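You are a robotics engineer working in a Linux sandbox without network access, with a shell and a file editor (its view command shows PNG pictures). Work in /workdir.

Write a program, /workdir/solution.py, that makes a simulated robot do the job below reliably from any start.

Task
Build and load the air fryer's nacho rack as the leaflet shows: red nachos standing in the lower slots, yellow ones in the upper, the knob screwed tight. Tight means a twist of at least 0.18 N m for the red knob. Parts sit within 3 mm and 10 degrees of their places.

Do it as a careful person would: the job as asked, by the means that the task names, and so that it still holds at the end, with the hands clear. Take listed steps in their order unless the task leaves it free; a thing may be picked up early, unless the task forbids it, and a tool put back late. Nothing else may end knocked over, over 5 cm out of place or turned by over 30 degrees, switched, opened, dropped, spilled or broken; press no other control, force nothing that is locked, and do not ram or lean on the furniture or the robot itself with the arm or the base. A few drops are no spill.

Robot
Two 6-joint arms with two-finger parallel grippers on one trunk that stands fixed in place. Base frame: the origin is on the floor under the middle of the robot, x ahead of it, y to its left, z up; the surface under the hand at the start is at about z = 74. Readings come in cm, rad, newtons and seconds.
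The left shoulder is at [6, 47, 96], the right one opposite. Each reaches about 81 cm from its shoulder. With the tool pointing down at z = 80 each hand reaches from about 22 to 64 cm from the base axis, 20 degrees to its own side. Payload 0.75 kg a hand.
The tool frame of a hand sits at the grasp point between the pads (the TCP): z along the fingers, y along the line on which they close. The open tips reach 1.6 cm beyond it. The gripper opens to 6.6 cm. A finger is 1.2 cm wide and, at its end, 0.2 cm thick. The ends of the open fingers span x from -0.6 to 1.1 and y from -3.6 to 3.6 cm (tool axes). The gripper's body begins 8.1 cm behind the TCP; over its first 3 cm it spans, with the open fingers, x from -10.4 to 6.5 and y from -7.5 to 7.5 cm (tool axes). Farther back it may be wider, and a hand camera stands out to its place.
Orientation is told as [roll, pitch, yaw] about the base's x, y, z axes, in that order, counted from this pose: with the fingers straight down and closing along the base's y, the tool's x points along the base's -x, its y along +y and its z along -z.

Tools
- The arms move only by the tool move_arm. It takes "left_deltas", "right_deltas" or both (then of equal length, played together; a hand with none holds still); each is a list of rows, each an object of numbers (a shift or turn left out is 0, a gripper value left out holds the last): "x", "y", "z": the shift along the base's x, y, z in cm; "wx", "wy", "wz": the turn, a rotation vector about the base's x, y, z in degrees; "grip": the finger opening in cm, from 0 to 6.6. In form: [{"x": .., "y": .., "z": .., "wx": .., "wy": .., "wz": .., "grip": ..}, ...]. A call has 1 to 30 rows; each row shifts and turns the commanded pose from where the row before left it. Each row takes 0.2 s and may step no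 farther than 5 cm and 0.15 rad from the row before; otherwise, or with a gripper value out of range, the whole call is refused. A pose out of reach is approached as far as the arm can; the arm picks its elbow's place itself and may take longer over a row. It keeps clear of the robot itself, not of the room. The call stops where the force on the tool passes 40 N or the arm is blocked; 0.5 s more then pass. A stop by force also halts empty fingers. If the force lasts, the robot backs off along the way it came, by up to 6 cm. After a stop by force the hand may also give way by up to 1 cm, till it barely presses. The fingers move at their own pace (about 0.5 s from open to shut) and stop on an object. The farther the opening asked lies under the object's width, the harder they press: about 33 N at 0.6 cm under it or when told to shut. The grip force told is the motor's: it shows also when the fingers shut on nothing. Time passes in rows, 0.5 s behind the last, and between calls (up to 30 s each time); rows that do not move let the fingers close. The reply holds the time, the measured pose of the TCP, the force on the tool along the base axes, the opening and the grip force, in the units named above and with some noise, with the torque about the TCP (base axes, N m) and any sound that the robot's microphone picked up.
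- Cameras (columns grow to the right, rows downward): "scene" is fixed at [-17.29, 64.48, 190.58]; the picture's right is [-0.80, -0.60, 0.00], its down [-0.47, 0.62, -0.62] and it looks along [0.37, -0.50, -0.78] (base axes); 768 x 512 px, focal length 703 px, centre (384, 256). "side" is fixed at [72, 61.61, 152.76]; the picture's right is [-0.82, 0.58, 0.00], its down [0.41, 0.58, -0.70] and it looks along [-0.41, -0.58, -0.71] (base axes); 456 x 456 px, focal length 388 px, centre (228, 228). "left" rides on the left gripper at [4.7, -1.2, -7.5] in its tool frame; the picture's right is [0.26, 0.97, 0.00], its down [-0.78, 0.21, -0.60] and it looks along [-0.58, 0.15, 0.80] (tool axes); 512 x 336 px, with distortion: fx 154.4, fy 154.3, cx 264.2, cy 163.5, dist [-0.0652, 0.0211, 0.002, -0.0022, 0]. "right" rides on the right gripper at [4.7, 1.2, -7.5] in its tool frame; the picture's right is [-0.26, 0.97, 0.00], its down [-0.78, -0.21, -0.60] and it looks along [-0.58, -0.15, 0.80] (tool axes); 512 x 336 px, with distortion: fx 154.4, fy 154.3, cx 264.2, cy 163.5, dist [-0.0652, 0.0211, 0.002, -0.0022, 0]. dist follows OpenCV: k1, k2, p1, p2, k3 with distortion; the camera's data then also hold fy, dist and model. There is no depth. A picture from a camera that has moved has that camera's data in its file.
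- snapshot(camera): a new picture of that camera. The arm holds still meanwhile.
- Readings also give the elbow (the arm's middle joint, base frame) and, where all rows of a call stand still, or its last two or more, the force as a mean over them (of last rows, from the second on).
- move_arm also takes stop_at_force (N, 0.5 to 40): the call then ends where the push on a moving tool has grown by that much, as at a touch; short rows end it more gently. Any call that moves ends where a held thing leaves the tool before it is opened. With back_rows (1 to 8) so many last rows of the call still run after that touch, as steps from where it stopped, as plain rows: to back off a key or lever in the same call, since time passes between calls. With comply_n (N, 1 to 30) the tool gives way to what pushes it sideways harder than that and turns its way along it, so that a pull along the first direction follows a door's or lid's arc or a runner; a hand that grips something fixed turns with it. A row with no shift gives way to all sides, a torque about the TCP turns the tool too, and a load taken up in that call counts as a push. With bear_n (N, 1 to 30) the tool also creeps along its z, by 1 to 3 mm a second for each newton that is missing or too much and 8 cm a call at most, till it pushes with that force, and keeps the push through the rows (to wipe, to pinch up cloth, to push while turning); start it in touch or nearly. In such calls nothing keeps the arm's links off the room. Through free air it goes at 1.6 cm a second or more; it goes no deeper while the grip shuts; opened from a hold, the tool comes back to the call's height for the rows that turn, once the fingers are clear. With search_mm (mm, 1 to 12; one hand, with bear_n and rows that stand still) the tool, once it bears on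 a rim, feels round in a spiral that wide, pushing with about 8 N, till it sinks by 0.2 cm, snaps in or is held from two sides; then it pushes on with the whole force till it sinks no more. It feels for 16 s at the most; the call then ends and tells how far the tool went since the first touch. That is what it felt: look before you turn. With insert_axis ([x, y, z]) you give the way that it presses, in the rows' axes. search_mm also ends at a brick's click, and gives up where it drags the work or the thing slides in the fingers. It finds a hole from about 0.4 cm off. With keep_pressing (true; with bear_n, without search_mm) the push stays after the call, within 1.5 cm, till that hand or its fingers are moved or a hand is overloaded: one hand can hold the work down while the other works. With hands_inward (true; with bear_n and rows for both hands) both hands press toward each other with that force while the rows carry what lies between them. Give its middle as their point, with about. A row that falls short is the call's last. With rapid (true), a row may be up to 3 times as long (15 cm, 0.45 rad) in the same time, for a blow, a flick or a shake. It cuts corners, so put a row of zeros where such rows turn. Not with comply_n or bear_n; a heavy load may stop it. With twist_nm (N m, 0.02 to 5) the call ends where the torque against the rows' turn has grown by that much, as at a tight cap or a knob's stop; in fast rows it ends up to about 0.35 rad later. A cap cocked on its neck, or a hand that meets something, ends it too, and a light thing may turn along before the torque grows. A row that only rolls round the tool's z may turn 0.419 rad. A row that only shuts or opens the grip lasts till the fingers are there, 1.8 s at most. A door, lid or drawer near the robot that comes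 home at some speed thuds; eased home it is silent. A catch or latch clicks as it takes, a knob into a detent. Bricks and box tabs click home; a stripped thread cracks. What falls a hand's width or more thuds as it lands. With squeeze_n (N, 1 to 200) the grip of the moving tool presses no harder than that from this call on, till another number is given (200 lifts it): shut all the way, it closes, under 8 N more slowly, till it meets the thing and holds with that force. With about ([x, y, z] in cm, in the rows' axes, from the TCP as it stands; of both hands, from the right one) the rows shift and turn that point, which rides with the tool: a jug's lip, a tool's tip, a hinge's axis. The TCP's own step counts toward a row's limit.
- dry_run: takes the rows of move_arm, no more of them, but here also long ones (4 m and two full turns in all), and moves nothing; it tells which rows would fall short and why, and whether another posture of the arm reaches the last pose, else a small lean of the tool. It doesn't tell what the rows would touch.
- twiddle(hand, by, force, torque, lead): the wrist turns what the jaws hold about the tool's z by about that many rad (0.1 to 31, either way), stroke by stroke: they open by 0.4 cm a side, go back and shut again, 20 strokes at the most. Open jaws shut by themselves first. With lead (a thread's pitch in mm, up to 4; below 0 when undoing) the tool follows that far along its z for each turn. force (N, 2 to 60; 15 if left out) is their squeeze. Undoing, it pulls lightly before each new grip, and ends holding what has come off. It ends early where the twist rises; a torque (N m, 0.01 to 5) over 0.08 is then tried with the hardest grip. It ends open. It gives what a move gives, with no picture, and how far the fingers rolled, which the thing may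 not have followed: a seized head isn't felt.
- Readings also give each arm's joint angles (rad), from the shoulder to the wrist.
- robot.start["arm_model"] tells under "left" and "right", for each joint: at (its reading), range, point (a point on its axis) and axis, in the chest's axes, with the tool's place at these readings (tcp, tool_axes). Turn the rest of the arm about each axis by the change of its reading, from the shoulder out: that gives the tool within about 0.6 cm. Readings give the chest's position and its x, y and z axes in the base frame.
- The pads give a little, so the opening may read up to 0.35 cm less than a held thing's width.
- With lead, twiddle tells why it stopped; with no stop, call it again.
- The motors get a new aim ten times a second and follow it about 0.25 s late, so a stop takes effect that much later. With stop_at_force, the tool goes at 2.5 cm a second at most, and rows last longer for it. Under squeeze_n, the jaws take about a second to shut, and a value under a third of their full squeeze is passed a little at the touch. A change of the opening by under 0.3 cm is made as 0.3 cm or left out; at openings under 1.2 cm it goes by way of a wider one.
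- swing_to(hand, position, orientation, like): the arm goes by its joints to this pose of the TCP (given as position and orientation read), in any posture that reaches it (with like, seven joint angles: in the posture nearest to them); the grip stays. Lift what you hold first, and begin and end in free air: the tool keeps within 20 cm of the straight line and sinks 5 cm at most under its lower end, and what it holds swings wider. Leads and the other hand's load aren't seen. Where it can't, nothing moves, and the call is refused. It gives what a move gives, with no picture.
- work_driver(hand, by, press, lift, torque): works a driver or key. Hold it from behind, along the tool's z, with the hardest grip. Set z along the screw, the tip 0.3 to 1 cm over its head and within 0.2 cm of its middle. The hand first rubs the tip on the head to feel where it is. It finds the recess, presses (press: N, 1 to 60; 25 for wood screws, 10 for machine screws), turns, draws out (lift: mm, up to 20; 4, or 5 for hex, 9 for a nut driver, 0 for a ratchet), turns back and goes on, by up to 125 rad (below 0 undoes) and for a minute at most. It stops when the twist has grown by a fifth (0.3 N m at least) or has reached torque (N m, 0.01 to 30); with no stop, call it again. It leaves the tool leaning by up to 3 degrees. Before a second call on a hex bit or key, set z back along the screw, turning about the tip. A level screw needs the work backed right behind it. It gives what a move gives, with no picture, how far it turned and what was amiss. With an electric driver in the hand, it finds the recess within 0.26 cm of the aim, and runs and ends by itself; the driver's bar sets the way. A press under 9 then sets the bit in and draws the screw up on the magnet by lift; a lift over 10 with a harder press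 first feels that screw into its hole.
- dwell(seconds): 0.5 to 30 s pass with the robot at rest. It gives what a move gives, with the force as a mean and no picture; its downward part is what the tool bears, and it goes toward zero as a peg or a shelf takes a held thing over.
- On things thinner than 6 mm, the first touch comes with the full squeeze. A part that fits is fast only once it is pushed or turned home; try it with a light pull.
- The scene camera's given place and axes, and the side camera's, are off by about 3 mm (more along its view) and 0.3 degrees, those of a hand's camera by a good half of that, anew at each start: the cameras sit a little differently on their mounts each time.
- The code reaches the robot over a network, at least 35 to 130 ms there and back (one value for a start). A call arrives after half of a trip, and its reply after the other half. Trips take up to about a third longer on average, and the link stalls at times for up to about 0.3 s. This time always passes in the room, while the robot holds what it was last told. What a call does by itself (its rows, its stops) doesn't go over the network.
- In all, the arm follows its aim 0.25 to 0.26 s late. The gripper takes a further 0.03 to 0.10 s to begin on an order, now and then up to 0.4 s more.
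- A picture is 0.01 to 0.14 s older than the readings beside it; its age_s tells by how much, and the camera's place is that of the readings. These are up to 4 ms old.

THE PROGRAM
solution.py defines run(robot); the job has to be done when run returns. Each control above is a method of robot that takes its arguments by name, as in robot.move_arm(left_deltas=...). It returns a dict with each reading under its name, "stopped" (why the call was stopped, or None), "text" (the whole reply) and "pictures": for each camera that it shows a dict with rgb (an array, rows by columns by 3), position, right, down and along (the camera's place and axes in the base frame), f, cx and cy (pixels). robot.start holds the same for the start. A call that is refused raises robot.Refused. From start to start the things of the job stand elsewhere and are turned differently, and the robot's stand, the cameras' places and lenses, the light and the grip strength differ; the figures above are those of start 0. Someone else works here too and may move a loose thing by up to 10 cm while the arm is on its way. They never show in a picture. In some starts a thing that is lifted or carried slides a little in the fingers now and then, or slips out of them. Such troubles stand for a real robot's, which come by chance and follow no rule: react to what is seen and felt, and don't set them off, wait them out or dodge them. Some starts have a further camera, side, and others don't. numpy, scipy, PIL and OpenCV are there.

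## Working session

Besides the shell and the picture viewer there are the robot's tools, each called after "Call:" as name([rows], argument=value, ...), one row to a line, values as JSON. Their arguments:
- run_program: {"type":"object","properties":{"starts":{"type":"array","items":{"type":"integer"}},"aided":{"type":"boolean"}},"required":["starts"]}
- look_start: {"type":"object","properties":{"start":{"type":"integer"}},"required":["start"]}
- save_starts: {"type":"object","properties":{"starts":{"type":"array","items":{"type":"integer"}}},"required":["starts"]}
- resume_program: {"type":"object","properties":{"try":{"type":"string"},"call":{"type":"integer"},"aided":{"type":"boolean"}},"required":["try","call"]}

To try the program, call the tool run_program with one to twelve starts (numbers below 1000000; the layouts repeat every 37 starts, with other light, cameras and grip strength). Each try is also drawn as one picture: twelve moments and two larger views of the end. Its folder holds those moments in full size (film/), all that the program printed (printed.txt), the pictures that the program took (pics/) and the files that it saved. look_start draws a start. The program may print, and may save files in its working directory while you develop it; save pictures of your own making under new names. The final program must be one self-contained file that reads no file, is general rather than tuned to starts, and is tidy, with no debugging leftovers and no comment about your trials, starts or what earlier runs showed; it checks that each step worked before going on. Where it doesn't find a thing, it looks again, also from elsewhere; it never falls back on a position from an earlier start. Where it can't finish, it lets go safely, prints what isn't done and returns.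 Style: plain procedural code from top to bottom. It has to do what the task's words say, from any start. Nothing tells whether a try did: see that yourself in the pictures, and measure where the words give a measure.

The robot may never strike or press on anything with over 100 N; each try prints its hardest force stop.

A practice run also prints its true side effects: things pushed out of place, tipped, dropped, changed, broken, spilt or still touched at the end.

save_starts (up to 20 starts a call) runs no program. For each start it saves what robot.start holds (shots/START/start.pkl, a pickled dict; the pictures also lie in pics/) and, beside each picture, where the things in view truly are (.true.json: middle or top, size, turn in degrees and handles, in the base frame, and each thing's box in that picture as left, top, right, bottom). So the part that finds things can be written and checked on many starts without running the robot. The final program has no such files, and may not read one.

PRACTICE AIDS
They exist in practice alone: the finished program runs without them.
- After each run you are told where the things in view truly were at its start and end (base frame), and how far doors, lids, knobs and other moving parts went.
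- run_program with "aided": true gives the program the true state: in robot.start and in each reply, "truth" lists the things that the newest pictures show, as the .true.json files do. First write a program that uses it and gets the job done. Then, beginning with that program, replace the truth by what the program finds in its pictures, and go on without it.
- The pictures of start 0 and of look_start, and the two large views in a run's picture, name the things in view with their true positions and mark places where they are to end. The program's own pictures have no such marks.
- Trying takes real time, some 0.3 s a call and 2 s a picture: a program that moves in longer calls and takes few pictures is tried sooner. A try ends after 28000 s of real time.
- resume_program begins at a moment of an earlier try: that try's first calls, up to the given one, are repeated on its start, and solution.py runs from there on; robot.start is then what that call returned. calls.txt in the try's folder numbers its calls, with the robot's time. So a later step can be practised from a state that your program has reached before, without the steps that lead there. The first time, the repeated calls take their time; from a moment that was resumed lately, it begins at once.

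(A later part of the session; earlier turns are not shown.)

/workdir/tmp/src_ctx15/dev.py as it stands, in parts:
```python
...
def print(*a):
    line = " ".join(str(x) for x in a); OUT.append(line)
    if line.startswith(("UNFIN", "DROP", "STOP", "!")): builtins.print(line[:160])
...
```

```bash
cd /workdir; cmp solution.py runs/064_start1132/solution.py && echo same; cat > tmp/end064.py <<'E'
import numpy as np
D={
1132:((34.3,-.4,-93),(34.3,-.4,-93),(34.3,-.4,-93),"30.7 3.6 132 38.3 2.9 42 37.9 -4.3 132 34.5 4.8 88 30.4 -4 -138 34 -5.7 -93 39.4 -.6 177 29 -.1 177","30.8 3.6 132 34.6 4.8 87 29 -.1 177 38.4 3.1 42 30.5 -3.9 -138"),
1141:((42.6,-7.1,-86),(42.6,-7.1,93),(42.7,-7.1,-86),"39.2 -11.1 -132 42.3 -1.9 -87 37.4 -7.5 4 38.6 -3.6 -41 43.1 -12.4 -86 46.7 -10.6 -41 48 -6.7 -176 46.1 -3.1 -130","39.1 -11.1 -132 42.3 -1.7 -87 37.3 -7.4 -177 38.7 -3.6 -42"),
1144:((37,-1.1,-96),(37,-1.1,-97),(37,-1.2,83),"33.7 3.1 -52 37.6 3.9 -97 31.8 -.5 -7 41.1 2.1 -140 32.9 -4.3 -142 36.3 -6.4 -97 40.3 -5.3 -52 42.2 -1.8 173","32.9 -4.3 -142 37.5 4.3 -97 31.7 -.4 -7 33.7 3.2 -52 36.3 -6.4 -96"),
1145:((32.7,-5.2,-89),(32.7,-5.2,-90),(32.7,-5.1,-90),"29 -1.4 -45 32.7 .1 -90 27.5 -5.1 1 36.5 -1.3 -134 29 -8.8 -134 32.7 -10.5 -90 37.9 -5.1 -179 36.6 -8.9 -45","28.9 -1.4 -45 32.7 .2 -90 27.2 -5.2 1 36.5 -1.5 -135"),
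1115:((33.7,3,-88),(33.7,3,-89),(33.7,3,-89),"37.4 6.8 -134 39 3.1 -179 33.6 8.3 -89 29.8 6.8 136 30 -.7 -135 33.8 -2.1 -89 28.5 3.1 -179 37.4 -.6 -43","29.9 6.8 135 37.5 6.8 -135 39 3 1 33.6 8.4 90"),
1113:((37.8,-2.1,-89),(37.8,-2.1,91),(37.7,-2.1,92),"33.9 1.5 -43 37.6 3.1 -89 32.4 -2.3 1 41.4 1.8 -134 34.1 -6 -133 37.9 -7.4 -89 41.5 -5.6 -44 42.9 -1.9 -178","34.2 -5.9 -134 37.6 3.3 -89 32.4 -2.1 1 33.8 1.6 -44"),
1117:((35.5,-1,-80),(35.6,-1,-80),(35.5,-1.1,-79),"34.5 4.1 -79 31.1 1.8 -34 30.3 -2.1 9 38.5 3.4 -124 32.6 -5.4 -124 36.5 -6.3 -80 39.8 -3.9 -34 40.7 0 -169","34.7 4.2 -79 31.2 2 -35 38.7 3.4 -124 30.4 -1.9 11"),
1120:((36.4,-1.7,-89),(36.4,-1.7,-90),(36.4,-1.7,0),"31.2 -1.7 -178 32.7 -5.6 -135 36.5 -6.9 -90 40.2 -5.4 -45 41.9 -1.7 -180","31.1 -1.7 -179 32.6 -5.7 -135 36.4 -7.1 -90 40.4 -5.4 -45 41.8 -1.6 -179"),
1124:((40.7,4.8,-98),(40.7,4.8,-98),(40.7,4.8,-98),"41.5 10 -98 44.9 8 37 45.9 4.1 -8 43.9 .5 -53 37.6 8.9 127 40 -.4 -98 35.3 5.6 172 36.6 1.7 -144","41.5 9.9 -98 45 7.7 37 46 3.9 -8 43.7 .6 -53 37.5 9.1 -53"),
1126:((44.2,8,-87),(44.1,8,-87),(44.1,8,-87),"48 4.5 139 49.5 8.3 -175 40.2 11.5 -42 44.5 2.8 -87 38.9 7.7 3 40.6 4.1 -131","39 7.8 -178 47.7 11.9 -133 49.5 8.3 -177 48.2 4.3 137 40.1 11.6 -43 44.3 2.7 -87"),
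1129:((37.1,2.3,-74),(37.2,2.4,-74),(37.1,2.3,-74),"32.4 4.9 -29 42.3 3.9 16 39.7 7 -119 41.7 -.2 -29 35.6 7.4 -74 31.9 .8 -163 38.6 -2.7 -74 34.5 -2.3 -119","32.5 4.9 -29 42.2 3.9 16 39.8 7 -119 41.8 -.1 -29"),
1138:((31.7,4.2,-87),(31.8,4.2,-87),(31.7,4.2,-87),"27.8 7.8 -42 31.5 9.4 -87 37.1 4.5 3 35.3 8.1 -132 28.2 .2 -132 32 -1.2 -87 26.4 4 -176 35.7 .5 -42","27.8 7.7 -42 31.5 9.6 -87 37.1 4.5 3 35.3 8.2 -132"),
}
for s,(pan,up,lo,R,Y) in D.items():
    out=[]
    for ref_name in ('pan','rack'):
      for rack,T in ((lo,R),(up,Y)):
        ref=pan if ref_name=='pan' else rack
        T=np.array(T.split(),float).reshape(-1,3); a=np.radians(ref[2]+45*np.arange(8))
        P=np.c_[ref[0]+5.3*np.cos(a),ref[1]+5.3*np.sin(a)]
        d=np.linalg.norm(T[:,None,:2]-P,axis=2).min(1)*10
        out.append('%s n=%d max %.1f mm, yaw %.0f'%(ref_name,len(d),d.max(),abs((T[:,2]-ref[2]+22.5)%45-22.5).max()))
    print(s,' | '.join(out))
E
python3 tmp/end064.py; tail -150 runs/064_start1132/calls.txt | awk '{printf "%s:%s%s ", $1,$2,substr($4,1,1)}'; ls runs/064_start1132/pics | grep png | sort -n | tail -22 | tr '\n' ' '
```

```text
same
1132 pan n=8 max 2.5 mm, yaw 1 | pan n=5 max 1.7 mm, yaw 0 | rack n=8 max 2.5 mm, yaw 1 | rack n=5 max 1.7 mm, yaw 0
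1141 pan n=8 max 1.3 mm, yaw 1 | pan n=4 max 1.3 mm, yaw 1 | rack n=8 max 1.0 mm, yaw 1 | rack n=4 max 1.1 mm, yaw 0
1144 pan n=8 max 2.7 mm, yaw 1 | pan n=5 max 1.8 mm, yaw 1 | rack n=8 max 1.8 mm, yaw 2 | rack n=5 max 2.0 mm, yaw 1
1145 pan n=8 max 2.2 mm, yaw 1 | pan n=4 max 2.2 mm, yaw 1 | rack n=8 max 1.6 mm, yaw 1 | rack n=4 max 2.0 mm, yaw 1
1115 pan n=8 max 3.0 mm, yaw 2 | pan n=4 max 2.0 mm, yaw 2 | rack n=8 max 2.2 mm, yaw 1 | rack n=4 max 1.2 mm, yaw 1
1113 pan n=8 max 2.3 mm, yaw 1 | pan n=4 max 1.9 mm, yaw 0 | rack n=8 max 1.4 mm, yaw 1 | rack n=4 max 1.9 mm, yaw 0
1117 pan n=8 max 2.5 mm, yaw 1 | pan n=4 max 1.7 mm, yaw 1 | rack n=8 max 1.9 mm, yaw 2 | rack n=4 max 0.8 mm, yaw 1
1120 pan n=5 max 2.2 mm, yaw 1 | pan n=5 max 2.2 mm, yaw 1 | rack n=5 max 2.0 mm, yaw 2 | rack n=5 max 2.6 mm, yaw 1
1124 pan n=8 max 1.6 mm, yaw 1 | pan n=5 max 3.0 mm, yaw 0 | rack n=8 max 1.6 mm, yaw 1 | rack n=5 max 3.0 mm, yaw 0
1126 pan n=6 max 1.5 mm, yaw 2 | pan n=6 max 1.8 mm, yaw 1 | rack n=6 max 1.5 mm, yaw 2 | rack n=6 max 2.2 mm, yaw 1
1129 pan n=8 max 1.7 mm, yaw 1 | pan n=4 max 1.8 mm, yaw 0 | rack n=8 max 1.7 mm, yaw 1 | rack n=4 max 1.0 mm, yaw 0
1138 pan n=8 max 1.7 mm, yaw 1 | pan n=4 max 1.3 mm, yaw 0 | rack n=8 max 1.7 mm, yaw 1 | rack n=4 max 1.1 mm, yaw 0
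1346:1939.5m 1347:1940.4m 1348:1941.8m 1349:1948.3m 1350:1949.3m 1351:1953.9m 1352:1954.0s 1353:1958.3m 1354:1958.4s 1355:1962.4m 1356:1962.5s 1357:1966.5m 1358:1966.5s 1359:1971.7m 1360:1976.5m 1361:1976.6s 1362:1977.5m 1363:1978.2m 1364:1979.0m 1365:1979.8m 1366:1980.6m 1367:1981.3m 1368:1984.2m 1369:1985.4m 1370:1986.2m 1371:1987.2m 1372:1988.2m 1373:1989.5m 1374:1992.7m 1375:1992.8s 1376:1993.6m 1377:1994.4m 1378:1995.1m 1379:1995.9m 1380:1996.7m 1381:1997.4m 1382:2000.3m 1383:2001.5m 1384:2002.3m 1385:2003.2m 1386:2004.2m 1387:2005.5m 1388:2006.7m 1389:2009.1m 1390:2009.2s 1391:2013.6m 1392:2013.6s 1393:2017.6m 1394:2017.7s 1395:2021.6m 1396:2021.7s 1397:2026.2m 1398:2032.4m 1399:2038.5m 1400:2038.6s 1401:2039.4m 1402:2040.1m 1403:2040.9m 1404:2041.7m 1405:2042.5m 1406:2043.2m 1407:2044.0m 1408:2044.7m 1409:2050.3m 1410:2051.4m 1411:2052.8m 1412:2054.2m 1413:2059.9m 1414:2060.0s 1415:2065.8m 1416:2065.8s 1417:2066.6m 1418:2067.4m 1419:2068.2m 1420:2068.9m 1421:2069.8m 1422:2070.6m 1423:2071.3m 1424:2072.1m 1425:2077.7m 1426:2078.6m 1427:2079.6m 1428:2080.9m 1429:2086.7m 1430:2086.8s 1431:2092.6m 1432:2092.6s 1433:2093.4m 1434:2094.2m 1435:2094.9m 1436:2095.7m 1437:2096.5m 1438:2097.2m 1439:2098.0m 1440:2098.8m 1441:2104.3m 1442:2105.1m 1443:2106.9m 1444:2108.3m 1445:2114.1m 1446:2114.1s 1447:2119.9m 1448:2120.0s 1449:2120.8m 1450:2121.5m 1451:2122.3m 1452:2123.1m 1453:2123.8m 1454:2124.6m 1455:2125.4m 1456:2126.1m 1457:2131.7m 1458:2132.6m 1459:2134.2m 1460:2135.6m 1461:2141.3m 1462:2141.4s 1463:2147.2m 1464:2147.2s 1465:2148.0m 1466:2148.8m 1467:2149.6m 1468:2150.3m 1469:2151.1m 1470:2151.8m 1471:2152.6m 1472:2153.4m 1473:2158.9m 1474:2159.7m 1475:2160.5m 1476:2161.9m 1477:2167.6m 1478:2167.7s 1479:2173.5m 1480:2173.5s 1481:2174.3m 1482:2175.1m 1483:2176.0m 1484:2176.8m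 1485:2177.6m 1486:2178.4m 1487:2179.1m 1488:2179.9m 1489:2185.4m 1490:2186.3m 1491:2187.5m 1492:2188.8m 1493:2194.6m 1494:2194.6s 1495:2196.4m 1420_right.png 1422_right.png 1425_right.png 1427_right.png 1430_right.png 1444_right.png 1459_right.png 1461_right.png 1463_right.png 1465_right.png 1469_left.png 1483_left.png 1486_left.png 1500_left.png 1502_left.png 1516_left.png 1518_left.png 1532_left.png 1534_left.png 1548_left.png 1550_left.png 1565_left.png 
```

View /workdir/runs/064_start1132/film.png

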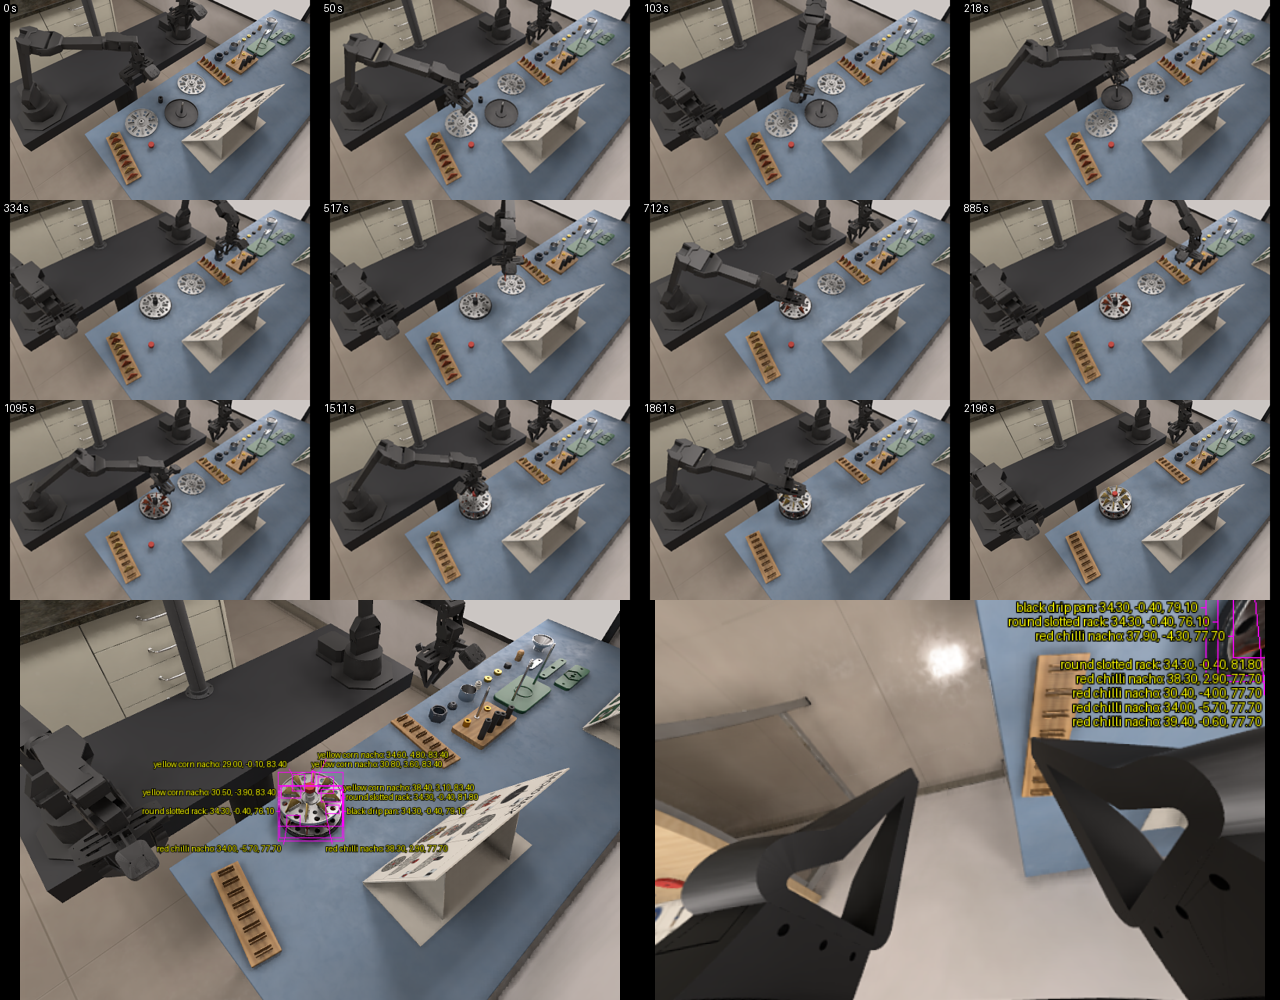

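```bash
cd /workdir && cmp solution.py tmp/solution_064.py && echo same_as_tested; ls -d runs/064_*; for d in runs/064_*; do cmp solution.py $d/solution.py; done; python3 -m py_compile solution.py && echo compiles; wc -l solution.py; grep -nE "open\(|np\.load|pickle|imread|imwrite|truth" solution.py | head; for d in runs/064_*; do echo "== $d"; cat $d/printed.txt | tail -n 5; done
```

```text
same_as_tested
runs/064_start1113
runs/064_start1115
runs/064_start1117
runs/064_start1120
runs/064_start1124
runs/064_start1126
runs/064_start1129
runs/064_start1132
runs/064_start1138
runs/064_start1141
runs/064_start1144
runs/064_start1145
compiles
1978 solution.py
== runs/064_start1113
The knob bears a twist of 0.35 N m.
done: knob
The yellow nachos stand within 1.4 mm of their slots' middles; 0 of them lean.
done: yellow nachos
done: stands back in place
== runs/064_start1115
The knob bears a twist of 0.28 N m.
done: knob
The yellow nachos stand within 1.4 mm of their slots' middles; 0 of them lean.
done: yellow nachos
done: stands back in place
== runs/064_start1117
The knob bears a twist of 0.29 N m.
done: knob
The yellow nachos stand within 1.8 mm of their slots' middles; 0 of them lean.
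done: yellow nachos
done: stands back in place
== runs/064_start1120
The knob bears a twist of 0.32 N m.
done: knob
The yellow nachos stand within 1.5 mm of their slots' middles; 0 of them lean.
done: yellow nachos
done: stands back in place
== runs/064_start1124
The knob bears a twist of 0.28 N m.
done: knob
The yellow nachos stand within 1.7 mm of their slots' middles; 0 of them lean.
done: yellow nachos
done: stands back in place
== runs/064_start1126
The knob bears a twist of 0.26 N m.
done: knob
The yellow nachos stand within 1.9 mm of their slots' middles; 0 of them lean.
done: yellow nachos
done: stands back in place
== runs/064_start1129
The knob bears a twist of 0.32 N m.
done: knob
The yellow nachos stand within 1.1 mm of their slots' middles; 0 of them lean.
done: yellow nachos
done: stands back in place
== runs/064_start1132
The knob bears a twist of 0.30 N m.
done: knob
The yellow nachos stand within 1.2 mm of their slots' middles; 0 of them lean.
done: yellow nachos
Not done: stands back in place; the left stand does not slide back.
== runs/064_start1138
The knob bears a twist of 0.29 N m.
done: knob
The yellow nachos stand within 0.7 mm of their slots' middles; 0 of them lean.
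done: yellow nachos
done: stands back in place
== runs/064_start1141
The knob bears a twist of 0.35 N m.
done: knob
The yellow nachos stand within 1.0 mm of their slots' middles; 0 of them lean.
done: yellow nachos
done: stands back in place
== runs/064_start1144
The knob bears a twist of 0.27 N m.
done: knob
The yellow nachos stand within 1.5 mm of their slots' middles; 0 of them lean.
done: yellow nachos
done: stands back in place
== runs/064_start1145
The knob bears a twist of 0.32 N m.
done: knob
The yellow nachos stand within 1.6 mm of their slots' middles; 0 of them lean.
done: yellow nachos
done: stands back in place
```

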